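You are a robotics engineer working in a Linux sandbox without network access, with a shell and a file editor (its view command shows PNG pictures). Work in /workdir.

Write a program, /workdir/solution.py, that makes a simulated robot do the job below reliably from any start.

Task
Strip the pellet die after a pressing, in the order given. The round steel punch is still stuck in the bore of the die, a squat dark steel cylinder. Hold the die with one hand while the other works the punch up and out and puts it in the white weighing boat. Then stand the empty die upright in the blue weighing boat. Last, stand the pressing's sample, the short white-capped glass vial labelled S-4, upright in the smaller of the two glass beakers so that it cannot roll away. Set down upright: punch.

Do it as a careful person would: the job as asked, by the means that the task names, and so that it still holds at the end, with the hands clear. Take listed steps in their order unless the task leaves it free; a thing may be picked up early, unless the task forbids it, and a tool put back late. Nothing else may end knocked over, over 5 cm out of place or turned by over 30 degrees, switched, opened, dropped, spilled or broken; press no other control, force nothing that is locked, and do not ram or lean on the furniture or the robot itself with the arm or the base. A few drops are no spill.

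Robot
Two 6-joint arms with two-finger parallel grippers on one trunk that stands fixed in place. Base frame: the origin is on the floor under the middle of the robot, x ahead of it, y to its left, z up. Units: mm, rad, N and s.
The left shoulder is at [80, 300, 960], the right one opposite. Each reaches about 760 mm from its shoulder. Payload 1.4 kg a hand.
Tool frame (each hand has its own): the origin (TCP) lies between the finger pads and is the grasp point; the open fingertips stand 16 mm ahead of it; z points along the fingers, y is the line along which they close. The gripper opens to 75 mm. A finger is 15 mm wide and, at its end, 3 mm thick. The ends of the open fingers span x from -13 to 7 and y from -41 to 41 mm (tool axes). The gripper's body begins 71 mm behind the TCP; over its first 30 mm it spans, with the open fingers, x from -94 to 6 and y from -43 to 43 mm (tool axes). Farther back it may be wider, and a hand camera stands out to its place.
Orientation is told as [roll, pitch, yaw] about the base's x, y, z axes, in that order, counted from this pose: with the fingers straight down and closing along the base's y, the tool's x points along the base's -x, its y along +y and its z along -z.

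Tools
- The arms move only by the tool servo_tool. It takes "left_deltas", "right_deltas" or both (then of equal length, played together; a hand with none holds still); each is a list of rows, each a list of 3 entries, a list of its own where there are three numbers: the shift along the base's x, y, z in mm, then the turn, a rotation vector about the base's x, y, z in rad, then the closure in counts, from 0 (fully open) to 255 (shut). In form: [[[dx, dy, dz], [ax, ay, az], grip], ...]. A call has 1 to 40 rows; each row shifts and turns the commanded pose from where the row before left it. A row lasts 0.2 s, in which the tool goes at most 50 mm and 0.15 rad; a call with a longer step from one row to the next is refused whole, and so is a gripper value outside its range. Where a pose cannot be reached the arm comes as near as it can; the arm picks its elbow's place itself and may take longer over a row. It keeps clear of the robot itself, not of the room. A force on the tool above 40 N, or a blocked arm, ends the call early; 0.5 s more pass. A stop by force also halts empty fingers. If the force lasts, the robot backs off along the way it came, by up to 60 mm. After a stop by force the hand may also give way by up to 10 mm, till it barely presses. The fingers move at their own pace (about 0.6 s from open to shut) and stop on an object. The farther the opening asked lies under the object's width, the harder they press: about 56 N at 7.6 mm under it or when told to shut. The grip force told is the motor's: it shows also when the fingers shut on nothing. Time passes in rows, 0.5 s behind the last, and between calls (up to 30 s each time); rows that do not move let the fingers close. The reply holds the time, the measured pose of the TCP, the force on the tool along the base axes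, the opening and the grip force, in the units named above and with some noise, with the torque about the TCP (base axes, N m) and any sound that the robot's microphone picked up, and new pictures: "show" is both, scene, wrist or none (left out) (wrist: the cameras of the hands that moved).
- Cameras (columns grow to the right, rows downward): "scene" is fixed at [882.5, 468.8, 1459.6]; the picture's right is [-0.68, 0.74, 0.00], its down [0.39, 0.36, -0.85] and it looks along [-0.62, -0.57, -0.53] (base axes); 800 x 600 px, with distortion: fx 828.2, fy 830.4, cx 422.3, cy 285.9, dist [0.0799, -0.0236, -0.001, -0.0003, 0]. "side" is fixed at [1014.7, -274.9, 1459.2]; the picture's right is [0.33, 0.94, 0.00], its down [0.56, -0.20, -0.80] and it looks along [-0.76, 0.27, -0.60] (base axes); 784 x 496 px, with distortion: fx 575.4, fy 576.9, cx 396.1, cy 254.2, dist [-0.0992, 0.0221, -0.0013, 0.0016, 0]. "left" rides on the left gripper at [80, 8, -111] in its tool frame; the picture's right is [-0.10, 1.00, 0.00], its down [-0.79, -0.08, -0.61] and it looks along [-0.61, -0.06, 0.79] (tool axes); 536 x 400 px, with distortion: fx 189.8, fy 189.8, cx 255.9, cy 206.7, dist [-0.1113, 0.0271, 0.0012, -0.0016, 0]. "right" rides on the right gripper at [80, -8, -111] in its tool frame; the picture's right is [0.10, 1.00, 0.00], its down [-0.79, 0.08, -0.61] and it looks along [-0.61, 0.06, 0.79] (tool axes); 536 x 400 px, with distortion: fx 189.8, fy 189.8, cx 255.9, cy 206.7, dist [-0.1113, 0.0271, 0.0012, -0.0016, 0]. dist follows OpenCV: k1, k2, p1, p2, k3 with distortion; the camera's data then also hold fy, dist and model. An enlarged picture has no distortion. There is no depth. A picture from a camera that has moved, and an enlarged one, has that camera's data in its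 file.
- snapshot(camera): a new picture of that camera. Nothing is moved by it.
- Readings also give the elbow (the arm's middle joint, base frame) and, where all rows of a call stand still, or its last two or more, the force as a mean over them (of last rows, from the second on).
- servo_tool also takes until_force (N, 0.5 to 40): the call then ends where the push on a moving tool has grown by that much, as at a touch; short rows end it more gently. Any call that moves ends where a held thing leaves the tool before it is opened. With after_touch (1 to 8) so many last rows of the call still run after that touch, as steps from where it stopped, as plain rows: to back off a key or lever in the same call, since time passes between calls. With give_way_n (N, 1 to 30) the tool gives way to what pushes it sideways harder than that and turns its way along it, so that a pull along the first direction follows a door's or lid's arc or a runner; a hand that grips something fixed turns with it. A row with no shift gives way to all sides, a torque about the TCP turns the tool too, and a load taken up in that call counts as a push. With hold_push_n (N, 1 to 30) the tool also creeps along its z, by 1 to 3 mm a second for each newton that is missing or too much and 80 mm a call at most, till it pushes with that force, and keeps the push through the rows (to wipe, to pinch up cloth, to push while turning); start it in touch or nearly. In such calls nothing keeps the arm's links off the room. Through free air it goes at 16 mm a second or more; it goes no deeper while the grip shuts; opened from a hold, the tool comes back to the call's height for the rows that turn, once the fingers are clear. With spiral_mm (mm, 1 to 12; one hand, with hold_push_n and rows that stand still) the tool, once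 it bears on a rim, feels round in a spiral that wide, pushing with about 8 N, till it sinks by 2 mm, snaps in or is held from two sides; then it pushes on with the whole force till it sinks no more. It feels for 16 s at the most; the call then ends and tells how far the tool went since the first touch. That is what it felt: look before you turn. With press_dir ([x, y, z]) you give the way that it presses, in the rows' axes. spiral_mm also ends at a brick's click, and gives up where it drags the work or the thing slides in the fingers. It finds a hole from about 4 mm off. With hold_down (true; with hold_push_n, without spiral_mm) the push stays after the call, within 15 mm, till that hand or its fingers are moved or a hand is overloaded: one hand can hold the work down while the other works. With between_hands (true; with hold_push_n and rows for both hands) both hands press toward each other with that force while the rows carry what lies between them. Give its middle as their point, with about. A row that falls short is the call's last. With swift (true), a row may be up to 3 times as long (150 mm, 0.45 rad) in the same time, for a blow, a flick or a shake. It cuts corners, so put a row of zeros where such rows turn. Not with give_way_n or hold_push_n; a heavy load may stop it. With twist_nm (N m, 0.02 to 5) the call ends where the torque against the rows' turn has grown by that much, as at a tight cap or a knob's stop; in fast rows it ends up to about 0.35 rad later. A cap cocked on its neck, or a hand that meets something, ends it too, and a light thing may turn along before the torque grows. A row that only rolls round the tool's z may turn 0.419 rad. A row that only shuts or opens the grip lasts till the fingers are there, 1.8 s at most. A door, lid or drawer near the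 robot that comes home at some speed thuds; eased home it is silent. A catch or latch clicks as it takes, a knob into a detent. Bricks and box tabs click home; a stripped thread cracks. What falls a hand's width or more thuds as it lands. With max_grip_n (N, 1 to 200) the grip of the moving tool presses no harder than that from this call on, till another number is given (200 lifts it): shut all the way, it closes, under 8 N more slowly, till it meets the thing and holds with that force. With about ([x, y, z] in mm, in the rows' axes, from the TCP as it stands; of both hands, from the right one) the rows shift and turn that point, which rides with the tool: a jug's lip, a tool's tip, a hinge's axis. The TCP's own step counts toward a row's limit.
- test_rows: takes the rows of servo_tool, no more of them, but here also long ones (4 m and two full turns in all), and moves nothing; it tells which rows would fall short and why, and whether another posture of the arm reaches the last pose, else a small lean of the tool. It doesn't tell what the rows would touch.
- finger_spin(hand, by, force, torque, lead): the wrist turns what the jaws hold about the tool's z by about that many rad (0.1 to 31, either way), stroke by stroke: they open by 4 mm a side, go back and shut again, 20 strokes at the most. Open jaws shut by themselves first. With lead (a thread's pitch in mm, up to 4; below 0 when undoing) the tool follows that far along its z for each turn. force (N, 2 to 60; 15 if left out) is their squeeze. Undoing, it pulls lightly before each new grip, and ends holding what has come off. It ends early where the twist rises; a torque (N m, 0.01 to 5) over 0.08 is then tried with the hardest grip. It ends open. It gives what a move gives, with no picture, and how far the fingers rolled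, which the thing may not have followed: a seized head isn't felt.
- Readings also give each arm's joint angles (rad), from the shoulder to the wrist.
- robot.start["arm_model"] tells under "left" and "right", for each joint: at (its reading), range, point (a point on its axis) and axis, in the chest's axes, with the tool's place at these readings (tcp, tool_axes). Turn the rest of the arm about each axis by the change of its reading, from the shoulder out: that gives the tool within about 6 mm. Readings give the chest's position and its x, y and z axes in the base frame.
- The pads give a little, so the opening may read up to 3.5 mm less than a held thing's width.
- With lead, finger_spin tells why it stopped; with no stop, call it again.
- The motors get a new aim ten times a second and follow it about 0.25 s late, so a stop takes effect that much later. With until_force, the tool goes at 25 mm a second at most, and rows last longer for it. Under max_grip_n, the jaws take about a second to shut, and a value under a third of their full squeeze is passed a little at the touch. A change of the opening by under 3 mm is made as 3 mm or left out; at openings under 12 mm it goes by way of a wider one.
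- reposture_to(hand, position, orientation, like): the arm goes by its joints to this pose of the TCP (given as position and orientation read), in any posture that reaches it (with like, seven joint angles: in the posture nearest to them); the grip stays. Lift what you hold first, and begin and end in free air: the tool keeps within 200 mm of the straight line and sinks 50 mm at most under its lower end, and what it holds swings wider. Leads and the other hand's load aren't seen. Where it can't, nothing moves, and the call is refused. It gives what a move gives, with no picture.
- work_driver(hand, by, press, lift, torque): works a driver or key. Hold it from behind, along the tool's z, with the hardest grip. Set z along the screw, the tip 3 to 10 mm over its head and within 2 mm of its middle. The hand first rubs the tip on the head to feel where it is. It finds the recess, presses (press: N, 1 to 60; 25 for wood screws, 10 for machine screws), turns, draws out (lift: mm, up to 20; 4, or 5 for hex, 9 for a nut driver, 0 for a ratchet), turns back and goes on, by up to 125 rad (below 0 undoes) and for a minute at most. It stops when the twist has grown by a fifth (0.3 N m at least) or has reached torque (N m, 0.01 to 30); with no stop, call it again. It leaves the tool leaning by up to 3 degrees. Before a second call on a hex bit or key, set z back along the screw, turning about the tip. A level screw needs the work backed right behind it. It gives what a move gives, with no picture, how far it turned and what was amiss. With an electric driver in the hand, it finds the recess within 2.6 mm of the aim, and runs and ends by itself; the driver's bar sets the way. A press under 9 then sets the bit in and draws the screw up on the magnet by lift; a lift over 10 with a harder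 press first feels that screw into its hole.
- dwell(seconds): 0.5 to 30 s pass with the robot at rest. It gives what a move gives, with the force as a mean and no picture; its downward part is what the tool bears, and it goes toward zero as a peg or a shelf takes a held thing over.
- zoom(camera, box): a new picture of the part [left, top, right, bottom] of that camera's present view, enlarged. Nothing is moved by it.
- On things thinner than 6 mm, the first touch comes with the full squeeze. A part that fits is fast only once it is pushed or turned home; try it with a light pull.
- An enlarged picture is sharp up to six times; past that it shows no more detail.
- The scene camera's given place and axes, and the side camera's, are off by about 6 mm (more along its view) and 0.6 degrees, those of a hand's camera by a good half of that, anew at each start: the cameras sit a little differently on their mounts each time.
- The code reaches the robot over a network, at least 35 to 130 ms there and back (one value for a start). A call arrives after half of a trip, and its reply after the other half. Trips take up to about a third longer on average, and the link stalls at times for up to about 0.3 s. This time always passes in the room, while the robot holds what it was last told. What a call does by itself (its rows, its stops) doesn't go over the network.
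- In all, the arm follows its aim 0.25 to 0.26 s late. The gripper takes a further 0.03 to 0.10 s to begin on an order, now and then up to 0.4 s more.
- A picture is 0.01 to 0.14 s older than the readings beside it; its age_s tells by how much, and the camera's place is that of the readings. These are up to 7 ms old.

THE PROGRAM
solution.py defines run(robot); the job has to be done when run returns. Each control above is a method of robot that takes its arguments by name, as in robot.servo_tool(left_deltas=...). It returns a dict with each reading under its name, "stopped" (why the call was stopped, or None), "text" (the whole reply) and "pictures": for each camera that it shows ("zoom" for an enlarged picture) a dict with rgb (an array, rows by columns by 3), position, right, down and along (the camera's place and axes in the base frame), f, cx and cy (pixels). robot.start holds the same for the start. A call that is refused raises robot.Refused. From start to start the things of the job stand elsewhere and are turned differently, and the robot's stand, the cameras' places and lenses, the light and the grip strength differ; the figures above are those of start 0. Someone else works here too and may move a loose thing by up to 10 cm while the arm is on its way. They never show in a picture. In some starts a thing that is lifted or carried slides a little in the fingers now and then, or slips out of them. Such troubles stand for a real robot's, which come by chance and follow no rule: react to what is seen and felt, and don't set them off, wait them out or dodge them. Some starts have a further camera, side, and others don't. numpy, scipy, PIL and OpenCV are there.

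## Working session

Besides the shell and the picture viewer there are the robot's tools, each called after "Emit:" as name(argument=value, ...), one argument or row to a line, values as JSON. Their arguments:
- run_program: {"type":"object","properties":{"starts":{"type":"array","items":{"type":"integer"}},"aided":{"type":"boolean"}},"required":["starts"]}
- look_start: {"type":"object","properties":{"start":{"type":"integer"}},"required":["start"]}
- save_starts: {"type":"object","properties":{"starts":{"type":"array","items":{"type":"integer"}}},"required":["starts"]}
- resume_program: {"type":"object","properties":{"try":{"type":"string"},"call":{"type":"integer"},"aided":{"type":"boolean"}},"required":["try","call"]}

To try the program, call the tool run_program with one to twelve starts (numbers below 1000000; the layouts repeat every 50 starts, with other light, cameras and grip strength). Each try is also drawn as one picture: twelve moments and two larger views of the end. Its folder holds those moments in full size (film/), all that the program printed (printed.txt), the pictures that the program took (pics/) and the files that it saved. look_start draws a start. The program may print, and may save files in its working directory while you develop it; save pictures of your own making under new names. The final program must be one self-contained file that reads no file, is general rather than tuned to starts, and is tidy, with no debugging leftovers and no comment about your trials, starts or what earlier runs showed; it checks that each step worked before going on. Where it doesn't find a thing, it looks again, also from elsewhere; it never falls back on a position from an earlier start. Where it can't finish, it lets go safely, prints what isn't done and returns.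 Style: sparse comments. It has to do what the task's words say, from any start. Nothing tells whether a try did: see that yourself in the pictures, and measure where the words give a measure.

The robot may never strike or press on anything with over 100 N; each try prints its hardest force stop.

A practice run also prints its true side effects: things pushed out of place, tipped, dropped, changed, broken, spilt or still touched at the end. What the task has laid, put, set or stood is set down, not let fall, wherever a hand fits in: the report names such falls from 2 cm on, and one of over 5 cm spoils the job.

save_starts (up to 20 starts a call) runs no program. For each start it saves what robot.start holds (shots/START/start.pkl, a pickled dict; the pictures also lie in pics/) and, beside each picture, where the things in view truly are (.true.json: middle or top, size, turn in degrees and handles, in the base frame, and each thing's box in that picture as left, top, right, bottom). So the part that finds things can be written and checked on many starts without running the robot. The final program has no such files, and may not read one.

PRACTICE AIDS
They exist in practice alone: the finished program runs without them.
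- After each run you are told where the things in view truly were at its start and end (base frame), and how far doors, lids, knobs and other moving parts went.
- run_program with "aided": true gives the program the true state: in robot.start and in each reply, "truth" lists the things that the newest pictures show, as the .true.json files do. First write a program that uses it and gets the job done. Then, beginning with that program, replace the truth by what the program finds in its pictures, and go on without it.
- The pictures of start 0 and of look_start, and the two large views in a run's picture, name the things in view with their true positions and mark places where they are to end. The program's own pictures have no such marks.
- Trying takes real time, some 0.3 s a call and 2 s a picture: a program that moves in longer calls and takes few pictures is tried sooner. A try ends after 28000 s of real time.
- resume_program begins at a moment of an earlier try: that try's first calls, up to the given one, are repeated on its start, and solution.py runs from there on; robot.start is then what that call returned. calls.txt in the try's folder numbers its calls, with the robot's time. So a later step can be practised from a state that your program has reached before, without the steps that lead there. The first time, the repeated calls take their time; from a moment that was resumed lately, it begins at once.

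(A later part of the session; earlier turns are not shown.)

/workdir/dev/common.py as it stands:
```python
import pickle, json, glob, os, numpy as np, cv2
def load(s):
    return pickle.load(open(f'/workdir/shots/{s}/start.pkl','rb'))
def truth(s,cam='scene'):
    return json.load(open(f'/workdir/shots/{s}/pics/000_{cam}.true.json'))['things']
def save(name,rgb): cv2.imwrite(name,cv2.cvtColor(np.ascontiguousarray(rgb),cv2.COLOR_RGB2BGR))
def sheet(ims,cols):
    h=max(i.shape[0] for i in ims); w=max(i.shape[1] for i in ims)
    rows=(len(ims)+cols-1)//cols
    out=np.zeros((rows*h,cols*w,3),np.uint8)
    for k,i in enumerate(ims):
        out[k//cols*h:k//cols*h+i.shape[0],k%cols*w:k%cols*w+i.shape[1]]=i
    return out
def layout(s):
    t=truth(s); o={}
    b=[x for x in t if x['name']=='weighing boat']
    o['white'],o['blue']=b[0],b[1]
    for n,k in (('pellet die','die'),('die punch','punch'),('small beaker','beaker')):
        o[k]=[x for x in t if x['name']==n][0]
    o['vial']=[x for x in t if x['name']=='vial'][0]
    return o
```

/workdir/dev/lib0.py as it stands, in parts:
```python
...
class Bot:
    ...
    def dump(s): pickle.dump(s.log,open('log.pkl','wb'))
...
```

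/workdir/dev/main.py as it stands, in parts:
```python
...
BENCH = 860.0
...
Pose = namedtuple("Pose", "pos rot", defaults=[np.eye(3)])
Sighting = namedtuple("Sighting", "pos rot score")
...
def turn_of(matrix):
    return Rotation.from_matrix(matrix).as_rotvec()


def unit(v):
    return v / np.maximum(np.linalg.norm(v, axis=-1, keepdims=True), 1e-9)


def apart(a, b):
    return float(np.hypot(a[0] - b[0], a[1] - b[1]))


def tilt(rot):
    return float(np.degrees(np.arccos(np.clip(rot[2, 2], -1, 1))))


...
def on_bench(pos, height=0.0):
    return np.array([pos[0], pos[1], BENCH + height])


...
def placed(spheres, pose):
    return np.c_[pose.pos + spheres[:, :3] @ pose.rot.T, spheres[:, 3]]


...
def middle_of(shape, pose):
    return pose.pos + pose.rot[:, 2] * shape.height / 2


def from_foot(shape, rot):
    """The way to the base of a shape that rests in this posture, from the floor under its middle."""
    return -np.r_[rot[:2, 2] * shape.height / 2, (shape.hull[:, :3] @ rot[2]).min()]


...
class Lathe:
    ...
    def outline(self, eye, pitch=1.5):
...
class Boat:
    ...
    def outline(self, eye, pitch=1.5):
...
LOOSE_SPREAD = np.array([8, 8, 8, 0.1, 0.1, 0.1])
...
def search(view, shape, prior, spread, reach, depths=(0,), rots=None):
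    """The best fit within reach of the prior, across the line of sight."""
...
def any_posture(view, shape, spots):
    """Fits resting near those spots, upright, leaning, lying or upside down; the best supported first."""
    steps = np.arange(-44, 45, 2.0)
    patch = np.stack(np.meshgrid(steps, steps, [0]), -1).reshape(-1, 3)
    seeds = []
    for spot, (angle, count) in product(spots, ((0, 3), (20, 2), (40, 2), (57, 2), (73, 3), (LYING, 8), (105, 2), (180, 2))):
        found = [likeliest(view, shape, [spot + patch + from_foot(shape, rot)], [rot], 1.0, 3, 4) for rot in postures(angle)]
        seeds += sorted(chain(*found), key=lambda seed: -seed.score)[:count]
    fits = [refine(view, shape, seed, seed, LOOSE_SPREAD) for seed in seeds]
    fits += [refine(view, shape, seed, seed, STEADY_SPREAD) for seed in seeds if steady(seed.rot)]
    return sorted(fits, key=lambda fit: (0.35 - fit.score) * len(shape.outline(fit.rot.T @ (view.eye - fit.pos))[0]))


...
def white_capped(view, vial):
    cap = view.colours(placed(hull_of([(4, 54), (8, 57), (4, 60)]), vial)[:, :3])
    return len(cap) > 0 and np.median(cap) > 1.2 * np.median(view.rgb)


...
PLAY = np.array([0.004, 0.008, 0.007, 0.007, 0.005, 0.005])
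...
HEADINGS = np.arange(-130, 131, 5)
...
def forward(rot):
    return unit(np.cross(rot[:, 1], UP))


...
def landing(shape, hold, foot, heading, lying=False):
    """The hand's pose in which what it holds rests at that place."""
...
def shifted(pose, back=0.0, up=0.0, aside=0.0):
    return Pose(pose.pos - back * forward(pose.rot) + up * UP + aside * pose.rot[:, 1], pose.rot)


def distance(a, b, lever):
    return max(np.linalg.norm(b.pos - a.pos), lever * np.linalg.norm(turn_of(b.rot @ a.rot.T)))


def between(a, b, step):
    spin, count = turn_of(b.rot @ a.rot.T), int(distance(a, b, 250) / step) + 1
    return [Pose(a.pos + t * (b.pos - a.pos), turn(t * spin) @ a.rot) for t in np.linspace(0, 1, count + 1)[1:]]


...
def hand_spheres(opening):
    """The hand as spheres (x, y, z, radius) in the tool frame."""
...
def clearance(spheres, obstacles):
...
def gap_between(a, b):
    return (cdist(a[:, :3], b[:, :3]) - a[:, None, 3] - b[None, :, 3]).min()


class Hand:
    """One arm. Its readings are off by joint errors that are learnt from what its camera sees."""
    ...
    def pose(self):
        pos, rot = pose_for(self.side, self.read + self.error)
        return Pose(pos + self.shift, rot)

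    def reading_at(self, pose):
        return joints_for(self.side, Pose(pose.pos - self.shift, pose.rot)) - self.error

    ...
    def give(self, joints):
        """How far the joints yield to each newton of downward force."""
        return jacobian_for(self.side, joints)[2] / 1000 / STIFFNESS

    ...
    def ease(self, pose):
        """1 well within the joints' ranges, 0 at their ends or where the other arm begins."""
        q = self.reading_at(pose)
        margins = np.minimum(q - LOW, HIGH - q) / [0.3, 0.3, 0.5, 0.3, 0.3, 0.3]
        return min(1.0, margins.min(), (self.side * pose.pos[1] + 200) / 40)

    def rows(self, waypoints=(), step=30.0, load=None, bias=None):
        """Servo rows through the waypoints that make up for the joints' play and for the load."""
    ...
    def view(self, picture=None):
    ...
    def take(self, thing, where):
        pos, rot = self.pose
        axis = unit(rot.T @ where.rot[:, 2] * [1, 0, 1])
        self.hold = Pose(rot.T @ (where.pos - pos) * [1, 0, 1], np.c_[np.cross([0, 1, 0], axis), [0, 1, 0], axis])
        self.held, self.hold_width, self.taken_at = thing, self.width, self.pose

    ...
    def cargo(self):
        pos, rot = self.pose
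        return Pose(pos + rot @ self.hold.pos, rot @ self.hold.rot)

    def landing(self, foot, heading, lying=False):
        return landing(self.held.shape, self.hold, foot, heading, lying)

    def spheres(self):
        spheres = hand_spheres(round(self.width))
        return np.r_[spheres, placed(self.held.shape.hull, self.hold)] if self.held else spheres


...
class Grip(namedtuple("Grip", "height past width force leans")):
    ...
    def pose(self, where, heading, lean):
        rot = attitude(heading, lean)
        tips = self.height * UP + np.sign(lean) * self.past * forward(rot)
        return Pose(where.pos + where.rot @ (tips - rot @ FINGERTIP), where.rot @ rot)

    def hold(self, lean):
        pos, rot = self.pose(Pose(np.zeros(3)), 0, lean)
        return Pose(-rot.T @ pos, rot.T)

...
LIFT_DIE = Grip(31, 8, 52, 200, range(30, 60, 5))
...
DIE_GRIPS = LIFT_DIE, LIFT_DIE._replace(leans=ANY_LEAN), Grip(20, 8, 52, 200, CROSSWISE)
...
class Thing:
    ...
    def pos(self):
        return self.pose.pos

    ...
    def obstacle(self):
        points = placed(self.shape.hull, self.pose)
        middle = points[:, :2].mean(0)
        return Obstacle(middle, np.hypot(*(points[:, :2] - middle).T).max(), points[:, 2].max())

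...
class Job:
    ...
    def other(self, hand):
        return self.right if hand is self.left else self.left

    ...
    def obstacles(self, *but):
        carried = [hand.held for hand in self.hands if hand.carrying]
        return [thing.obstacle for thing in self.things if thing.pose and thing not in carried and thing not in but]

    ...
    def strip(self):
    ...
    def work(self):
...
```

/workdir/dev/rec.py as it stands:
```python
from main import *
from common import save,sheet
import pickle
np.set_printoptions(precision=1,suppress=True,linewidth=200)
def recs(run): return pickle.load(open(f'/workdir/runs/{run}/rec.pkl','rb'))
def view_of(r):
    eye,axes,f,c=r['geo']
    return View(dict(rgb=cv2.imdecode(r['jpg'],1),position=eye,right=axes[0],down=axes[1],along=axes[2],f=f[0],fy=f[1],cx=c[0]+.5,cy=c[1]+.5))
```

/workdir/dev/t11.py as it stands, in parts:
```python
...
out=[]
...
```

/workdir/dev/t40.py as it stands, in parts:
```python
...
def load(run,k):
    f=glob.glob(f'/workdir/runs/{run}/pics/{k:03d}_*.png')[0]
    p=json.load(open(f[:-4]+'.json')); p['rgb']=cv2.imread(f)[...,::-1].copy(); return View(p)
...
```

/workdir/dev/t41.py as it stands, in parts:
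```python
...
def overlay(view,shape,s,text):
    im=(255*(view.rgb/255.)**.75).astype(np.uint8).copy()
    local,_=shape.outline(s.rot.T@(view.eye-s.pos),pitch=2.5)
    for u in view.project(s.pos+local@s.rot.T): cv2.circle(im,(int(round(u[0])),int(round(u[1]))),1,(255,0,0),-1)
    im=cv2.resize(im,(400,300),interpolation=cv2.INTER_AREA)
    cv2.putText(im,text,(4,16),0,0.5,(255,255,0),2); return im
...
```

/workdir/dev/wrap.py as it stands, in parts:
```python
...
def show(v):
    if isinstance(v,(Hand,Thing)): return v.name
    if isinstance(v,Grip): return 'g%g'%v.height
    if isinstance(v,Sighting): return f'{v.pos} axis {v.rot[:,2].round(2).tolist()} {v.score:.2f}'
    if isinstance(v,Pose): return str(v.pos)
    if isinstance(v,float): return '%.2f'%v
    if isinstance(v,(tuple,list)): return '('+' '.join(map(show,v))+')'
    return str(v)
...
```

```bash
cd /workdir/dev && python - <<'EOF'
s=open('main.py').read()
def rep(a,b,n=1):
    global s
    assert s.count(a)==n,(s.count(a),a); s=s.replace(a,b)
rep('''def from_foot(shape, rot):''','''def end_for_end(shape, pose):
    return Pose(pose.pos + pose.rot[:, 2] * shape.height, pose.rot @ np.diag([1.0, -1.0, -1.0]))


def from_foot(shape, rot):''')
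rep('''    """Fits resting near those spots, upright, leaning, lying or upside down; the best supported first."""
''','''    """Fits resting near those spots, upright, leaning, lying or upside down; the best supported first."""
    def support(fit):
        return (fit.score - 0.35) * len(shape.outline(fit.rot.T @ (view.eye - fit.pos))[0])

''')
rep('''    return sorted(fits, key=lambda fit: (0.35 - fit.score) * len(shape.outline(fit.rot.T @ (view.eye - fit.pos))[0]))
''','''    best = max(fits, key=support)
    fits += [search(view, shape, seed, LOOSE_SPREAD, 9) for seed in (best, end_for_end(shape, best))]
    return sorted(fits, key=support, reverse=True)
''')
open('main.py','w').write(s)
EOF
cat > t47.py <<'EOF'
from rec import *
import main_v9 as old, main, fallen
from multiprocessing import Pool
cases=pickle.load(open('cases2.pkl','rb'))
def one(i):
    run,k,name,cam,t,r=cases[i]; v=view_of(r); c=np.array(t['centre'],float); rng=np.random.default_rng(i); spot=on_bench(c+np.r_[rng.uniform(-45,45,2),0]); out=[]
    for M in (old,main):
        sh=getattr(M,name); fs=[f for f in M.any_posture(v,sh,[spot]) if name!='VIAL' or white_capped(v,f)] or [Sighting(np.zeros(3),np.eye(3),0)]
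        f=fs[0]; ray=unit(c-v.eye); e=middle_of(sh,f)-c; e=np.linalg.norm(e-ray*(e@ray))
        out.append((f.pos,f.rot,f.score,e,tilt(f.rot)-t['tilt']))
    ims=None
    if out[0][1][:,2]@out[1][1][:,2]<0.9: ims=[fallen.overlay(v,getattr(main,name),Sighting(*o[:3]),f'{i} {w} {o[2]:.2f}') for o,w in zip(out,('old','new'))]
    return i,name,cam,out,ims
if __name__=='__main__':
    cv2.setNumThreads(1)
    res=Pool(2).map(one,range(len(cases)))
    for j,w in enumerate(('old','new')):
        print(w,{n:(sum(o[j][3]<20 and abs(o[j][4])<15 and o[j][2]>.42 for _,m,_,o,_ in res if m==n),sum(m==n for _,m,*_ in res)) for n in ('DIE','PUNCH','VIAL')})
    ims=[im for r in res if r[4] for im in r[4]]; print(len(ims)//2)
    if ims: save('a.png',sheet(ims[:24],6))
EOF
time OMP_NUM_THREADS=1 OPENBLAS_NUM_THREADS=1 python t47.py
```

```text
old {'DIE': (np.int64(6), 10), 'PUNCH': (np.int64(51), 68), 'VIAL': (np.int64(17), 33)}
new {'DIE': (np.int64(8), 10), 'PUNCH': (np.int64(51), 68), 'VIAL': (np.int64(19), 33)}
7
real	3m46.154s
user	7m24.271s
sys	0m1.583s
```

View /workdir/dev/a.png

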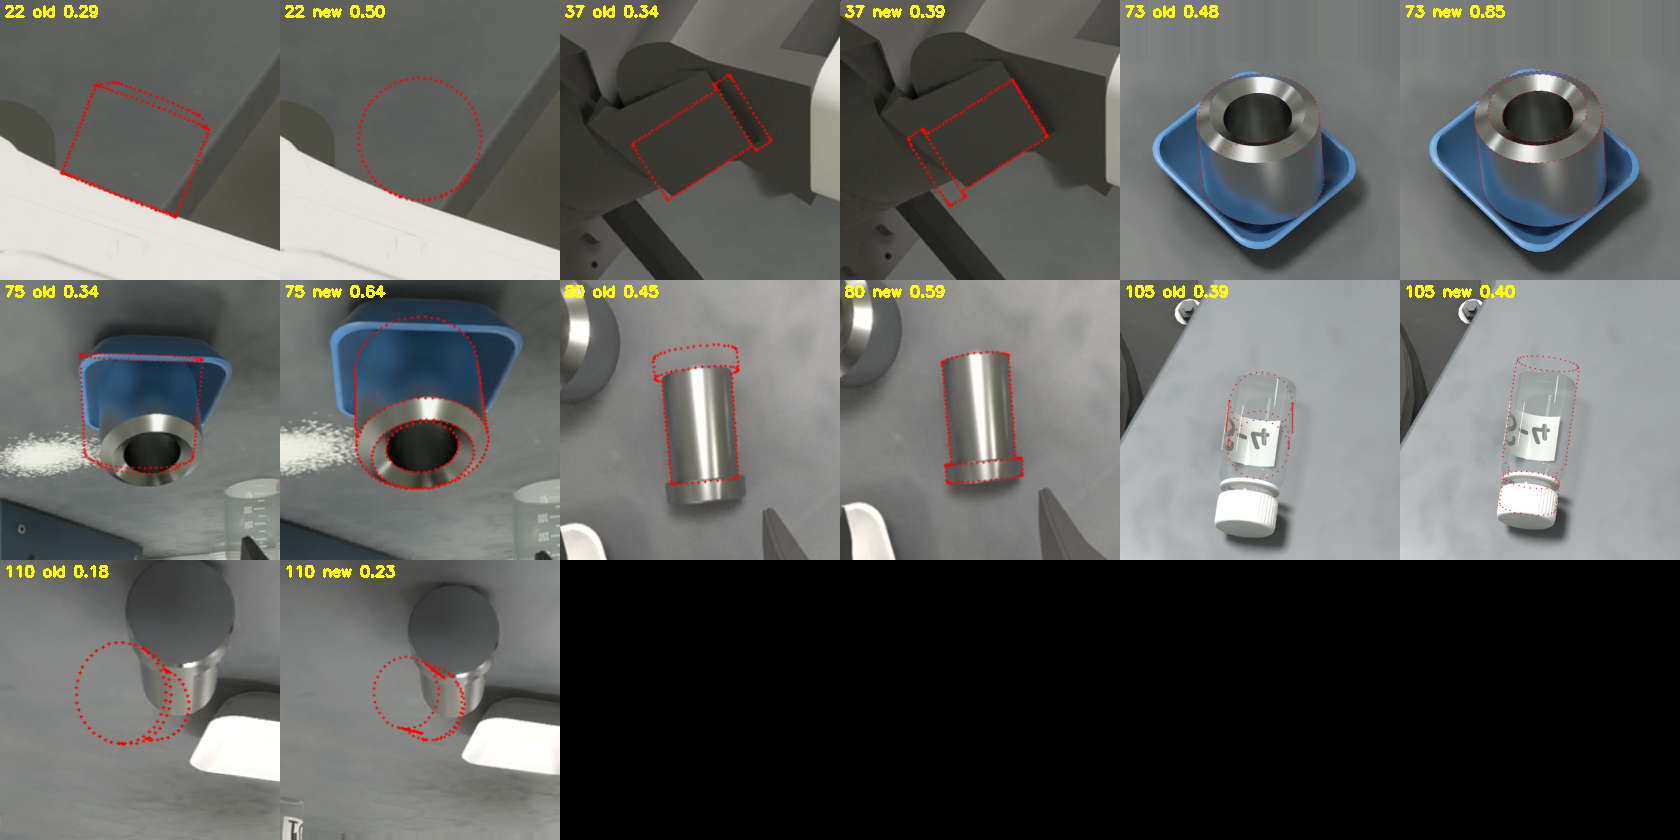

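```bash
cd /workdir/dev && ls ../shots | tr '\n' ' '; cat > sim.py <<'EOF'
"""Kinematic dry run of the whole job on the saved layouts."""
import sys,os,importlib,collections
M=importlib.import_module(os.environ.get('MOD','main')); globals().update(vars(M)); __name__='__main__' if len(sys.argv) and sys.argv[0].endswith('sim.py') else 'sim'
import common
from multiprocessing import Pool
class Fake:
    class Refused(Exception): pass
    def __init__(s,start): s.start=start
def run_layout(n,jitter=0):
    job=Job(Fake(common.load(n))); L=common.layout(n); rng=np.random.default_rng(n*100+jitter)
    for k in ('white','blue','die','beaker','vial'):
        getattr(job,k).pose=Pose(on_bench(L[k]['centre'])); job.footings.append(getattr(job,k).pos[:2])
    if jitter:
        t=[job.die,job.vial,job.blue,job.white,job.beaker][jitter%5]
        for _ in range(200):
            a=rng.uniform(0,7); p=t.pos+rng.uniform(50,100)*np.array([np.cos(a),np.sin(a),0])
            if p[0]>job.front-10 and all(apart(p,o.middle)>o.radius+t.shape.radius+12 for o in job.obstacles(t)): t.pose=Pose(p); break
    log=[]; rows=[0]
    def move(paths,step=30.0,within=None):
        for h,path in paths.items():
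            for goal in path:
                for p in between(h.pose,goal,8):
                    old=h.pose; h.read=h.aim=h.reading_at(p); rows[0]+=distance(old,p,250)/step
                    sp=placed(h.spheres(),h.pose); o=job.other(h)
                    if h.carrying:
                        c=h.cargo.pos; d=np.linalg.norm(h.pose.pos-old.pos)
                        over=[t.name for t in job.things if t.pose and t is not h.held and apart(c,t.obstacle.middle)<t.obstacle.radius+h.held.shape.radius and t is not dict(job.chores)[h.held] and not(t is job.die and h.held is job.punch)]
                        log.append((h.held.name,d,c[2]-BENCH,over,c[0]-job.front,h.ease(p),gap_between(sp,placed(o.spheres(),o.pose)),c[:2]))
    job.move=move
    def play(r,**o):
        for h in r: h.read=h.aim-PLAY*h.slack-h.load*h.give(h.read)
    job.play=play
    def grip(h,opening,force=200): h.opening=opening; h.width=opening
    job.grip=grip
    def close_on(h,t,g,w): h.width=g.width; h.take(t,w)
    job.close_on=close_on; job.sight=lambda h,t,w,r:w; job.check_hold=lambda h:None; job.calibrate=lambda h:None; job.take_stock=lambda:None
    job.pull=lambda h,b,l:move({h:[shifted(h.pose,up=l+2)]})
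    try: job.work(); res='ok'
    except Impasse as e: res=str(e)
    return n,jitter,res,log,rows[0],{t.name:t.pos for t in job.things if t.pose}
def go(a): return run_layout(*a)
if __name__=='__main__':
    J=[int(x) for x in sys.argv[1:]] or [0]
    res=Pool(2).map(go,[(int(n),j) for n in sorted(os.listdir('/workdir/shots'),key=int) for j in J])
    import pickle; pickle.dump(res,open('/workdir/dev/sim_%s.pkl'%os.environ.get('MOD','main'),'wb'))
    print('fails',[(r[0],r[1],r[2]) for r in res if r[2]!='ok'],'rows %.0f'%np.mean([r[4] for r in res]))
    for name in ('punch','die','vial'):
        A=[(r[0],e) for r in res for e in r[3] if e[0]==name]; tot=sum(e[1] for _,e in A); over=collections.Counter(); who=collections.defaultdict(set)
        for n,e in A:
            for o in e[3]: over[o]+=e[1]; who[o].add(n)
        print(name,'path %.0f mm/run'%(tot/len(res)),'above 55: %.1f%%'%(100*sum(e[1] for _,e in A if e[2]>55)/tot),'near edge %.1f%%'%(100*sum(e[1] for _,e in A if e[4]<-10)/tot),'min ease %.2f gap %.0f'%(min(e[5] for _,e in A),min(e[6] for _,e in A)),{o:('%.1f%%'%(100*v/tot),len(who[o])) for o,v in over.items()})
EOF
time OMP_NUM_THREADS=1 OPENBLAS_NUM_THREADS=1 python sim.py 2>&1 | tail
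```

```text
0 1 10 11 12 13 14 15 16 17 18 19 2 20 21 22 23 24 25 26 27 28 29 3 30 31 32 33 34 35 36 37 38 39 4 5 6 7 8 9 Setback: the left hand doesn't get at the white boat.
Setback: the left hand doesn't get at the white boat.
fails [] rows 205
punch path 376 mm/run above 55: 2.0% near edge 5.1% min ease -2.53 gap -10 {}
die path 203 mm/run above 55: 2.8% near edge 0.5% min ease 0.82 gap 179 {}
vial path 284 mm/run above 55: 44.7% near edge 0.0% min ease 0.59 gap 308 {}
real	0m35.423s
user	1m4.516s
sys	0m1.279s
```

```bash
cd /workdir/dev && python - <<'EOF'
import re
s=open('sim.py').read()
s=s.replace("    try: job.work(); res='ok'\n    except Impasse as e: res=str(e)\n","    import io,contextlib; buf=io.StringIO(); start={t.name:t.pos[:2].round().tolist() for t in job.things if t.pose}\n    with contextlib.redirect_stdout(buf):\n        try: job.work(); res='ok'\n        except Impasse as e: res=str(e)\n    if buf.getvalue() or res!='ok': print(n,jitter,res,dict(collections.Counter(buf.getvalue().splitlines())),start,flush=True)\n")
s=s.replace("    for name in ('punch','die','vial'):","    print('tight',[(r[0],r[1],round(float(min(e[5] for e in r[3])),2),round(min(e[6] for e in r[3]))) for r in res if r[3] and (min(e[5] for e in r[3])<-.1 or min(e[6] for e in r[3])<8)])\n    for name in ('punch','die','vial'):")
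open('sim.py','w').write(s)
EOF
time OMP_NUM_THREADS=1 OPENBLAS_NUM_THREADS=1 python sim.py 0 1 2 3 4 5 2>&1 | cut -c1-420 | tail -40
```

```text
0 5 ok {"Setback: the left hand doesn't get at the white boat.": 1} {'blue boat': [577.0, -89.0], 'white boat': [457.0, 146.0], 'small beaker': [490.0, -196.0], 'die': [514.0, -25.0], 'vial': [410.0, -250.0]}
7 3 ok {"Setback: the left hand doesn't get at the white boat.": 1} {'blue boat': [637.0, 90.0], 'white boat': [459.0, 217.0], 'small beaker': [562.0, -231.0], 'die': [500.0, 50.0], 'vial': [460.0, -150.0]}
8 0 ok {"Setback: the left hand doesn't get at the white boat.": 1} {'blue boat': [624.0, 80.0], 'white boat': [452.0, 165.0], 'small beaker': [551.0, -177.0], 'die': [500.0, 0.0], 'vial': [460.0, -200.0]}
8 2 ok {"Setback: the left hand doesn't get at the white boat.": 1} {'blue boat': [678.0, 125.0], 'white boat': [452.0, 165.0], 'small beaker': [551.0, -177.0], 'die': [500.0, 0.0], 'vial': [460.0, -200.0]}
12 2 no hand has room and reach to move the die {} {'blue boat': [700.0, -24.0], 'white boat': [430.0, 204.0], 'small beaker': [585.0, -220.0], 'die': [500.0, -50.0], 'vial': [460.0, -250.0]}
18 2 no hand has room and reach to move the die {} {'blue boat': [709.0, 6.0], 'white boat': [504.0, 272.0], 'small beaker': [508.0, -173.0], 'die': [500.0, -50.0], 'vial': [460.0, -250.0]}
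26 2 ok {"Setback: the left hand doesn't get at the white boat.": 1} {'blue boat': [675.0, 88.0], 'white boat': [485.0, 129.0], 'small beaker': [587.0, -243.0], 'die': [500.0, 0.0], 'vial': [460.0, -200.0]}
30 0 ok {"Setback: the left hand doesn't get at the white boat.": 1} {'blue boat': [623.0, -124.0], 'white boat': [589.0, 235.0], 'small beaker': [517.0, -134.0], 'die': [500.0, -50.0], 'vial': [460.0, -250.0]}
30 1 ok {"Setback: the left hand doesn't get at the white boat.": 1} {'blue boat': [623.0, -124.0], 'white boat': [589.0, 235.0], 'small beaker': [517.0, -134.0], 'die': [500.0, -50.0], 'vial': [551.0, -237.0]}
30 2 ok {"Setback: the left hand doesn't get at the white boat.": 1} {'blue boat': [662.0, -58.0], 'white boat': [589.0, 235.0], 'small beaker': [517.0, -134.0], 'die': [500.0, -50.0], 'vial': [460.0, -250.0]}
30 3 ok {"Setback: the left hand doesn't get at the white boat.": 1} {'blue boat': [623.0, -124.0], 'white boat': [675.0, 275.0], 'small beaker': [517.0, -134.0], 'die': [500.0, -50.0], 'vial': [460.0, -250.0]}
30 4 ok {"Setback: the left hand doesn't get at the white boat.": 1} {'blue boat': [623.0, -124.0], 'white boat': [589.0, 235.0], 'small beaker': [454.0, -117.0], 'die': [500.0, -50.0], 'vial': [460.0, -250.0]}
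35 2 no hand has room and reach to move the die {} {'blue boat': [689.0, 11.0], 'white boat': [560.0, 184.0], 'small beaker': [536.0, -177.0], 'die': [500.0, 0.0], 'vial': [460.0, -200.0]}
fails [(12, 2, 'no hand has room and reach to move the die'), (18, 2, 'no hand has room and reach to move the die'), (35, 2, 'no hand has room and reach to move the die')] rows 205
tight [(0, 1, 0.92, 7), (0, 5, -2.63, 5), (2, 0, 0.77, 6), (2, 1, -1.25, 1), (2, 4, 0.91, 6), (2, 5, 0.77, 5), (3, 0, 0.99, 7), (3, 1, 0.99, 7), (3, 3, 0.99, 7), (3, 4, -2.54, 5), (4, 1, 1.0, 7), (5, 1, -0.72, 8), (5, 3, -1.57, -7), (5, 5, 0.81, 7), (7, 3, -1.94, 5), (7, 5, 0.9, 7), (8, 0, -2.53, 6), (8, 1, -1.82, -6), (8, 2, -2.53, 6), (8, 4, 0.72, 0), (8, 5, 0.91, 7), (10, 5, 0.87, -14), (15, 5, 0.72, -3), (16, 0, 
punch path 372 mm/run above 55: 2.0% near edge 4.6% min ease -2.65 gap -14 {}
die path 205 mm/run above 55: 2.2% near edge 0.5% min ease 0.75 gap 143 {}
vial path 280 mm/run above 55: 44.1% near edge 0.1% min ease 0.03 gap 251 {}
real	3m14.987s
user	6m10.226s
sys	0m1.892s
```

```bash
cd /workdir && grep -A8 -E "BOAT 0\.25" runs/023_start38/log.txt | cut -c1-170; cat > dev/t48.py <<'EOF'
import glob,re,numpy as np
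for f in sorted(glob.glob('/workdir/runs/0*/log.txt')):
    run=f.split('/')[-2]; st=[]
    for l in open(f):
        if 'take_stock' in l: st.append({m[0].strip():np.array(m[1].split(),float) for m in re.findall(r'(?:None|\|) ([a-z ]+) \[([^\]]*)\]',l)})
    for a,b in zip(st,st[1:]):
        for k in ('blue boat','white boat','small beaker'):
            if k in a and k in b and np.linalg.norm(a[k]-b[k])>20: print(run,k,a[k][:2],b[k][:2],round(np.linalg.norm(a[k]-b[k])))
        for k in ('vial',):
            if k in a and k in b and np.linalg.norm(a[k]-b[k])>20 and np.linalg.norm((b[k]-b['small beaker'])[:2])>25: print(run,k,a[k][:2],b[k][:2],round(np.linalg.norm(a[k]-b[k])))
EOF
python dev/t48.py; grep -hE "plan_transfer die" runs/02[1-7]*/log.txt | grep -o "= ([-0-9.]* g31 [a-z]* [-0-9.]* [0-9]*" | sort -t'(' -k2 -n | head -8
```

```text
125.6 #117   look[46] left BOAT 0.25 [653.  -15.9 847.4] d [  1.1  13.1 -12.6] tilt 1.9 | true [644. -20. 870.] tilt 0
125.6 #117   DEPTH BOAT 0.25 -> 0.32 [ 7.2 -5.1 -2.6]
125.6 #118   look[47] scene BOAT 0.86 [652.  -29.1 860.6] d [ 0.1 -0.1  0.6] tilt 0.2 | true [644. -20. 870.] tilt 0
125.6 #118 locate blue boat = True 
127.9 #120   look[48] left BOAT 0.67 [651.1 -20.5 863. ] d [-0.7  8.4  3. ] tilt 0.8 | true [644. -20. 870.] tilt 0
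127.9 #121   held[49] left DIE 0.60 [28.8  0.1 28.1] d [ 0.2 -0.1 -0.1] tilt 125.2 | true [657.  48. 914.] tilt 0
127.9 #121 check_hold left = None hold [28.7  0.1 28.1] swing -54.7 side 0.1 w 51.6 load 4.7
131.2 #123   look[50] left BOAT 0.58 [652.4 -38.4 858.3] d [ 3.9 -9.7 -1.7] tilt 0.7 | true [644. -20. 870.] tilt 0
131.2 #124   held[51] left DIE 0.62 [28.8  0.1 27.7] d [ 0.1  0.1 -0.4] tilt 125.5 | true [642. -13. 906.] tilt 0
131.2 #124 check_hold left = None hold [28.9  0.1 27.8] swing -54.6 side 0.2 w 51.6 load 4.7
013_start0 small beaker [ 478.3 -208.7] [ 395.2 -186.3] 86
013_start2 white boat [507.1 114.4] [551.   77.9] 57
017_start3 blue boat [479.3 -62.8] [546.6 -78.5] 69
018_start206 vial [ 416.7 -185.2] [ 454.2 -268. ] 111
018_start206 vial [ 454.2 -268. ] [ 454.5 -294.3] 53
018_start207 blue boat [641.1  97.9] [661.6 107.5] 23
018_start207 vial [ 463.9 -141.2] [ 502.8 -179.1] 54
018_start209 vial [ 403.7 -200.6] [ 639.  -440.7] 336
018_start209 vial [ 639.  -440.7] [ 725.9 -334.7] 137
018_start209 white boat [383.8 176.7] [380.3 108.3] 68
019_start206 vial [ 416.7 -185.2] [ 540.9 -277.6] 156
019_start206 vial [ 540.9 -277.6] [ 489.8 -305.4] 59
019_start206 vial [ 489.8 -305.4] [ 492.2 -254. ] 54
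019_start206 vial [ 492.2 -254. ] [ 437.7 -252.4] 57
019_start208 blue boat [629.3  75.2] [649.8  16.4] 62
019_start210 white boat [549.7  32.1] [520.5  49.2] 34
019_start210 vial [ 418.5 -243.9] [ 598.4 -220.4] 182
019_start210 vial [ 598.4 -220.4] [ 636.7 -218. ] 38
019_start210 vial [ 636.7 -218. ] [ 509.1 -224.2] 129
020_start206 vial [ 416.7 -185.2] [ 375.6 -291.2] 115
020_start206 vial [ 375.6 -291.2] [ 457.7 -309.3] 84
020_start206 vial [ 457.7 -309.3] [ 458.7 -266.5] 46
020_start8 white boat [461.  171.6] [448.  259.9] 89
021_start18 small beaker [ 514.3 -166.1] [ 525.  -251.8] 86
022_start30 small beaker [ 501.2 -136.9] [ 436.4 -124.4] 66
023_start34 vial [ 465.9 -151.9] [621.4 -97.2] 166
023_start34 vial [621.4 -97.2] [498.2 -95.3] 124
023_start52 white boat [503.2 102.8] [562.5 144.6] 73
023_start54 blue boat [ 538.8 -104.4] [527.  -84.8] 23
023_start54 blue boat [527.  -84.8] [ 539.9 -100.4] 20
025_start302 small beaker [ 633.2 -244.7] [ 607.2 -241.2] 26
025_start334 small beaker [553.7 -61. ] [ 604.3 -136.8] 91
026_start306 vial [ 407.3 -201.1] [ 549.3 -283.3] 165
026_start306 vial [ 549.3 -283.3] [ 482.1 -276.7] 69
026_start312 vial [ 451.7 -249.4] [ 489.7 -287.4] 84
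026_start312 vial [ 489.3 -287.2] [ 465.8 -275.3] 54
026_start312 vial [ 465.8 -275.3] [ 448.7 -235.5] 46
026_start408 blue boat [615.3  73.3] [631.1  88.3] 22
026_start408 vial [ 450. -204.] [ 339.9 -123.6] 137
026_start408 blue boat [632.2  90.7] [616.9  75. ] 22
026_start408 vial [ 339.9 -123.6] [ 419.8 -164.7] 90
026_start408 vial [ 419.8 -164.7] [ 463.6 -164.7] 47
027_start413 small beaker [ 535.5 -275.3] [ 514.4 -262.8] 25
= (0.74 g31 left -40.00 30
= (0.74 g31 right 70.00 30
= (0.75 g31 right 30.00 30
= (0.76 g31 left -30.00 35
= (0.79 g31 left -30.00 30
= (0.79 g31 left -30.00 30
= (0.79 g31 left -30.00 30
= (0.79 g31 left -30.00 30
```

```bash
cd /workdir/dev && cat > t49.py <<'EOF'
import sim,sys
from main import *
np.set_printoptions(precision=0,suppress=True,linewidth=200)
pl=Job.plan_landing
def plan_landing(self,hand,spot,vessel=None,lying=False):
    r=pl(self,hand,spot,vessel,lying)
    if hand.held is self.punch:
        print(' landing',hand.name,spot,vessel and vessel.name,np.round(r,2).tolist(),'from',hand.pose.pos,'heading %.0f'%np.degrees(np.arctan2(*forward(hand.pose.rot)[1::-1])),file=sys.stderr)
        if vessel:
          for h in HEADINGS[::2]:
            p=hand.landing(spot,h); o=self.other(hand); sp=placed(hand_spheres(44),p)
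            if hand.ease(p)>-.5: print('     ',h,'ease %.2f'%hand.ease(p),'clear %.0f'%clearance(sp,self.obstacles(vessel)),'gap %.0f'%gap_between(sp,placed(o.spheres(),o.pose)),'bench %.1f'%((sp[:,2]-sp[:,3]).min()-BENCH),'swing %.1f'%np.linalg.norm(turn_of(p.rot@hand.pose.rot.T)),file=sys.stderr)
    return r
Job.plan_landing=plan_landing
for n in (8,30): sim.run_layout(n,0)
EOF
python t49.py 2>&1 | cut -c1-150 | head -70; grep -E "approach|plan_|put " ../runs/022_start30/log.txt | head -8 | cut -c1-150; grep -E "approach|plan_|put " ../runs/020_start8/log.txt | head -8 | cut -c1-150
```

```text
 landing left [452. 165. 863.] white boat [-2.01, -110.0] from [409.  82. 899.] heading -140
      -110 ease -0.00 clear 99 gap 119 bench -9.1 swing 0.5
      -100 ease 1.00 clear 99 gap 120 bench -9.1 swing 0.7
      -90 ease 1.00 clear 99 gap 123 bench -9.1 swing 0.9
      -80 ease 1.00 clear 99 gap 123 bench -9.1 swing 1.0
      -70 ease 1.00 clear 95 gap 120 bench -9.1 swing 1.2
      -60 ease 1.00 clear 91 gap 119 bench -9.1 swing 1.4
      -50 ease 1.00 clear 91 gap 120 bench -9.1 swing 1.6
      -40 ease 1.00 clear 92 gap 118 bench -9.1 swing 1.7
      -30 ease 1.00 clear 96 gap 118 bench -9.1 swing 1.9
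      -20 ease 1.00 clear 95 gap 119 bench -9.1 swing 2.1
      -10 ease 1.00 clear 91 gap 121 bench -9.1 swing 2.3
      0 ease 1.00 clear 91 gap 122 bench -9.1 swing 2.4
      10 ease 1.00 clear 92 gap 122 bench -9.1 swing 2.6
      20 ease 1.00 clear 96 gap 117 bench -9.1 swing 2.8
      30 ease 1.00 clear 99 gap 98 bench -9.1 swing 3.0
      40 ease 1.00 clear 99 gap 79 bench -9.1 swing 3.1
      50 ease 1.00 clear 99 gap 61 bench -9.1 swing 3.0
      60 ease 1.00 clear 95 gap 44 bench -9.1 swing 2.8
      70 ease 0.20 clear 81 gap 29 bench -9.1 swing 2.6
 landing left [476.  64. 860.] None [-2.67, -120.0] from [409.  82. 899.] heading -140
 landing left [536.  84. 860.] None [-2.01, -105.0] from [409.  82. 899.] heading -140
 landing left [478.  75. 860.] None [-2.05, -115.0] from [409.  82. 899.] heading -140
 landing left [458.  55. 860.] None [-2.07, -120.0] from [409.  82. 899.] heading -140
 landing left [519. 105. 860.] None [-2.5, -110.0] from [409.  82. 899.] heading -140
 landing left [519.  45. 860.] None [-2.01, -110.0] from [409.  82. 899.] heading -140
 landing left [452. 165. 863.] white boat [0.98, -20.0] from [500.  14. 946.] heading -80
      -120 ease -0.27 clear 99 gap 427 bench 43.0 swing 0.7
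      -110 ease 0.37 clear 99 gap 432 bench 43.0 swing 0.5
      -100 ease 1.00 clear 99 gap 435 bench 43.0 swing 0.4
      -90 ease 1.00 clear 99 gap 429 bench 43.0 swing 0.2
      -80 ease 1.00 clear 99 gap 425 bench 43.0 swing 0.0
      -70 ease 1.00 clear 99 gap 421 bench 43.0 swing 0.2
      -60 ease 1.00 clear 99 gap 418 bench 43.0 swing 0.3
      -50 ease 1.00 clear 99 gap 416 bench 43.0 swing 0.5
      -40 ease 1.00 clear 99 gap 416 bench 43.0 swing 0.7
      -30 ease 1.00 clear 99 gap 416 bench 43.0 swing 0.9
      -20 ease 1.00 clear 99 gap 416 bench 43.0 swing 1.0
      -10 ease 1.00 clear 99 gap 413 bench 43.0 swing 1.2
      0 ease 1.00 clear 99 gap 397 bench 43.0 swing 1.4
      10 ease 1.00 clear 99 gap 381 bench 43.0 swing 1.6
      20 ease 1.00 clear 99 gap 367 bench 43.0 swing 1.7
      30 ease 1.00 clear 99 gap 353 bench 43.0 swing 1.9
      40 ease 1.00 clear 99 gap 341 bench 43.0 swing 2.1
      50 ease 1.00 clear 99 gap 331 bench 43.0 swing 2.3
      60 ease 1.00 clear 94 gap 324 bench 43.0 swing 2.4
      70 ease 0.51 clear 73 gap 320 bench 43.0 swing 2.6
      80 ease -0.14 clear 57 gap 318 bench 43.0 swing 2.8
8 0 ok {"Setback: the left hand doesn't get at the white boat.": 1} {'blue boat': [624.0, 80.0], 'white boat': [452.0, 165.0], 'small beaker': [551.0,
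 landing left [589. 235. 863.] white boat [-0.79, -10.0] from [449. 132. 918.] heading -125
      -90 ease -0.33 clear 99 gap 163 bench -1.0 swing 0.6
      -80 ease 0.59 clear 99 gap 162 bench -1.0 swing 0.8
      -70 ease 1.00 clear 99 gap 161 bench -1.0 swing 1.0
      -60 ease 1.00 clear 99 gap 162 bench -1.0 swing 1.1
      -50 ease 1.00 clear 99 gap 164 bench -1.0 swing 1.3
      -40 ease 1.00 clear 99 gap 166 bench -1.0 swing 1.5
      -30 ease 1.00 clear 99 gap 165 bench -1.0 swing 1.7
      -20 ease 1.00 clear 99 gap 158 bench -1.0 swing 1.8
      -10 ease 1.00 clear 99 gap 151 bench -1.0 swing 2.0
      0 ease 1.00 clear 99 gap 135 bench -1.0 swing 2.2
      10 ease 1.00 clear 99 gap 112 bench -1.0 swing 2.4
      20 ease 1.00 clear 99 gap 89 bench -1.0 swing 2.5
      30 ease 1.00 clear 97 gap 69 bench -1.0 swing 2.7
      40 ease 1.00 clear 78 gap 53 bench -1.0 swing 2.9
      50 ease 1.00 clear 63 gap 43 bench -1.0 swing 3.1
      60 ease 1.00 clear 54 gap 43 bench -1.0 swing 3.1
      70 ease -0.00 clear 53 gap 52 bench -1.0 swing 2.9
 landing left [495. 140. 860.] None [-1.54, -20.0] from [449. 132. 918.] heading -125
 landing left [535. 140. 860.] None [-1.54, -20.0] from [449. 132. 918.] heading -125
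 landing left [509. 196. 860.] None [-1.54, -15.0] from [449. 132. 918.] heading -125
  4.9 #15 plan_transfer die g31 ([484.3  27.7 860. ]) = (0.74 g31 right 70.00 30) 
  4.9 #15 > approach right die 70 30 [0, 1, 2, 3]
 50.7 #53 > approach right die 100 59 [0, 1]
 61.5 #58 > approach left die -80 63 [0, 1, 2, 3]
 73.6 #66 > approach right die 100 59 [2, 3]
 93.2 #81 > put left white boat
118.9 #102 plan_transfer die g31 ([ 606.7 -127.   867. ]) blue boat = (0.79 g31 right 40.00 40) 
118.9 #102 > approach right die 40 40 [0, 1, 2, 3]
  4.6 #24 plan_transfer die g31 ([530.2  87.4 860. ]) = (0.79 g31 left -30.00 30) 
  4.6 #24 > approach left die -30 30 [0, 1, 2, 3]
 48.4 #55 > approach right die 85 59 [0, 1]
 57.7 #61 > approach left die -90 63 [0, 1, 2, 3]
 76.4 #78 > approach right die 85 59 [2, 3]
 95.3 #94 > put left white boat
127.7 #131 plan_transfer die g31 ([633.4  88.  867. ]) blue boat = (0.79 g31 left -20.00 45) 
127.7 #131 > approach left die -20 45 [0, 1, 2, 3]
```

```bash
cd /workdir/dev && cat > t49.py <<'EOF'
import sim,sys
from main import *
np.set_printoptions(precision=1,suppress=True,linewidth=200)
def wrap(name,show):
    f=getattr(Job,name)
    def g(self,*a,**k):
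        r=f(self,*a,**k); show(self,r,*a); return r
    setattr(Job,name,g)
P=lambda *a:print(*a,file=sys.stderr)
wrap('approach',lambda j,r,h,t,g,hd,lean,w,st:P('approach',h.name,hd,lean,list(st),h.pose.pos,g.pose(r,hd,lean).pos,'q',np.degrees(h.read),'ease %.2f'%h.ease(h.pose)))
wrap('roomier_spot',lambda j,r,*a:P('roomier',a[1],r))
tk=Hand.take
def take(h,t,w): tk(h,t,w); P('take',h.name,t.name,h.hold.pos,h.hold.rot[:,2])
Hand.take=take
for n in (8,): sim.run_layout(n,0)
EOF
python t49.py 2>&1 | cut -c1-190 | head -12
```

```text
roomier 0.22571942585305108 [480. -40. 860.]
approach left -30.0 30 [0, 1, 2] [499.6   0.2 904.6] [499.6   0.2 904.6] q [-34.7  42.6  65.6  41.9   2.3  -4.1] ease 1.00
take left die [21.9  0.  38.8] [-0.5  0.  -0.9]
approach right 60 59 [0, 1] [444.8 -52.3 940. ] [468.3 -43.7 898.8] q [ 37.2   8.  123.9  -9.7 -14.7   9.1] ease 1.00
approach left -100 63 [0, 1, 2] [389.3  13.1 896.8] [486.8 -33.5 920.3] q [-25.6  70.7  28.1 120.3 -54.2 135. ] ease -1.88
take left punch [ 41.6   0.  -18.3] [-0.9  0.  -0.5]
approach right 60 59 [2] [468.3 -43.7 898.8] [468.3 -43.7 898.8] q [ 36.1  17.7 122.6 -18.3 -13.7   8.4] ease 1.00
take right die [27.1  0.  30.3] [-0.9 -0.  -0.5]
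approach left 60.490796470791196 40 [0, 1, 2] [499.8  14.1 931.5] [499.8  14.1 931.5] q [-26.6  40.5  64.9  47.7 -30.8  45.3] ease 1.00
take left punch [31.6 -0.  46.5] [-0.6  0.  -0.8]
approach left -0.4939811014867246 45 [0, 1, 2] [476.7 -37.2 902. ] [476.7 -37.2 902. ] q [-38.7  31.7  91.   12.4  -1.3   1.3] ease 1.00
take left die [27.1 -0.  32.3] [-0.7  0.  -0.7]
```

```bash
cd /workdir/dev && python - <<'EOF'
s=open('sim.py').read()
s=s.replace("job.take_stock=lambda:None","job.take_stock=lambda:[setattr(t,'pose',Pose(t.pos)) for t in job.things if t.pose]")
open('sim.py','w').write(s)
EOF
time OMP_NUM_THREADS=1 OPENBLAS_NUM_THREADS=1 python sim.py 0 1 2 3 4 5 2>&1 | cut -c1-620 | tail -40
```

```text
12 2 no hand has room and reach to move the die {} {'blue boat': [700.0, -24.0], 'white boat': [430.0, 204.0], 'small beaker': [585.0, -220.0], 'die': [500.0, -50.0], 'vial': [460.0, -250.0]}
18 2 no hand has room and reach to move the die {} {'blue boat': [709.0, 6.0], 'white boat': [504.0, 272.0], 'small beaker': [508.0, -173.0], 'die': [500.0, -50.0], 'vial': [460.0, -250.0]}
35 2 no hand has room and reach to move the die {} {'blue boat': [689.0, 11.0], 'white boat': [560.0, 184.0], 'small beaker': [536.0, -177.0], 'die': [500.0, 0.0], 'vial': [460.0, -200.0]}
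fails [(12, 2, 'no hand has room and reach to move the die'), (18, 2, 'no hand has room and reach to move the die'), (35, 2, 'no hand has room and reach to move the die')] rows 175
tight [(0, 1, 0.92, 7), (3, 0, 0.99, 7), (3, 1, 0.99, 7), (3, 3, 0.99, 7), (4, 1, 1.0, 7), (5, 5, 0.81, 7), (7, 5, 0.9, 7), (8, 5, 0.91, 7), (10, 5, 0.87, -14), (26, 1, 0.83, 7), (35, 0, 0.81, 7), (35, 1, 0.81, 7), (35, 2, 1.0, 7)]
punch path 359 mm/run above 55: 1.8% near edge 3.6% min ease 0.22 gap -14 {}
die path 205 mm/run above 55: 2.2% near edge 0.5% min ease 0.75 gap 143 {}
vial path 280 mm/run above 55: 44.1% near edge 0.1% min ease 0.03 gap 251 {}
real	3m12.022s
user	6m3.369s
sys	0m1.673s
```

```bash
cd /workdir/dev && cat > t49.py <<'EOF'
import sim,sys,main
from main import *
np.set_printoptions(precision=0,suppress=True,linewidth=200)
def wrap(name,show):
    f=getattr(Job,name)
    def g(self,*a,**k):
        r=f(self,*a,**k); show(self,r,*a); return r
    setattr(Job,name,g)
P=lambda *a:print(*a,file=sys.stderr)
wrap('approach',lambda j,r,h,t,g,hd,lean,w,st:P('approach',h.name,t.name,hd,lean,list(st),h.pose.pos))
wrap('sight_vessel',lambda j,r,h,v:P('sighted',v.name,v.pos,r[1],h.pose.pos))
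wrap('plan_transfer',lambda j,r,t,*a:P('plan',t.name,round(r.rating,2),r.hand.name,r.heading,r.lean))
r=sim.run_layout(10,5)
for e in r[3]:
    if e[6]<12: P(e[0],e[7],round(e[2]),round(e[6]))
import main
for hi in (65,70):
  main.DIE_GRIPS=(LIFT_DIE._replace(leans=range(30,hi,5)),)+DIE_GRIPS[1:]
  for n in (12,18,35): P(hi,n,sim.run_layout(n,2)[2])
EOF
python t49.py 2>&1 | cut -c1-150 | grep -v "approach.*\(die\|vial\).*\[0, 1\]\|plan vial\|approach right vial\|small beaker\|\[2\]" | head -70
```

```text
approach right die 95 63 [0, 1, 2] [416.  15. 920.]
sighted white boat [555.  20. 860.] 50 [479.  39. 946.]
plan die 0.79 right 40.0 30
approach right die 40.0 30 [0, 1, 2] [415.  24. 905.]
sighted blue boat [ 540. -150.  860.] 20 [492. -93. 939.]
punch [415.  24.] 52 10
punch [416.  17.] 52 8
punch [416.  10.] 52 8
punch [417.   3.] 52 9
punch [418.  -4.] 52 9
punch [418. -11.] 52 8
punch [419. -18.] 52 12
punch [464.  10.] 56 12
punch [466.  13.] 56 11
punch [468.  16.] 56 10
punch [470.  20.] 56 7
punch [472.  23.] 56 6
punch [474.  26.] 56 4
punch [476.  30.] 56 0
punch [478.  33.] 56 -3
punch [480.  36.] 51 -5
punch [481.  39.] 45 -8
punch [483.  43.] 40 -9
punch [485.  46.] 34 -14
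punch [485.  46.] 28 -9
punch [491.  44.] 28 -8
punch [497.  42.] 28 -4
punch [503.  39.] 28 1
punch [509.  37.] 28 6
punch [514.  35.] 28 11
approach left die -95 63 [0, 1, 2] [501. -41. 920.]
sighted white boat [430. 204. 860.] -40 [449. 280. 946.]
plan die 0.4 right 30.0 60
approach right die 30.0 60 [0, 1, 2] [495. -53. 899.]
sighted blue boat [700. -24. 860.] 25 [617.  -2. 933.]
65 12 ok
plan die 0.79 right 30.0 30
approach right die 30.0 30 [0, 1, 2] [500. -50. 905.]
approach left die -95 63 [0, 1, 2] [500.  -1. 920.]
sighted white boat [504. 272. 860.] -5 [464. 205. 946.]
plan die -2.02 right 30.0 30
65 18 no hand has room and reach to move the die
approach left die -85 63 [0, 1, 2] [499.   9. 920.]
sighted white boat [560. 184. 860.] -15 [509. 125. 946.]
plan die 0.54 left -30.0 60
approach left die -30.0 60 [0, 1, 2] [495.   3. 899.]
sighted blue boat [689.  11. 860.] -25 [606. -11. 933.]
65 35 ok
approach left die -95 63 [0, 1, 2] [501. -41. 920.]
sighted white boat [430. 204. 860.] -40 [449. 280. 946.]
plan die 0.4 right 30.0 60
approach right die 30.0 60 [0, 1, 2] [495. -53. 899.]
sighted blue boat [700. -24. 860.] 25 [617.  -2. 933.]
70 12 ok
plan die 0.79 right 30.0 30
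approach right die 30.0 30 [0, 1, 2] [500. -50. 905.]
approach left die -95 63 [0, 1, 2] [500.  -1. 920.]
sighted white boat [504. 272. 860.] -5 [464. 205. 946.]
plan die -2.02 right 30.0 30
70 18 no hand has room and reach to move the die
approach left die -85 63 [0, 1, 2] [499.   9. 920.]
sighted white boat [560. 184. 860.] -15 [509. 125. 946.]
plan die 0.54 left -30.0 60
approach left die -30.0 60 [0, 1, 2] [495.   3. 899.]
sighted blue boat [689.  11. 860.] -25 [606. -11. 933.]
70 35 ok
```

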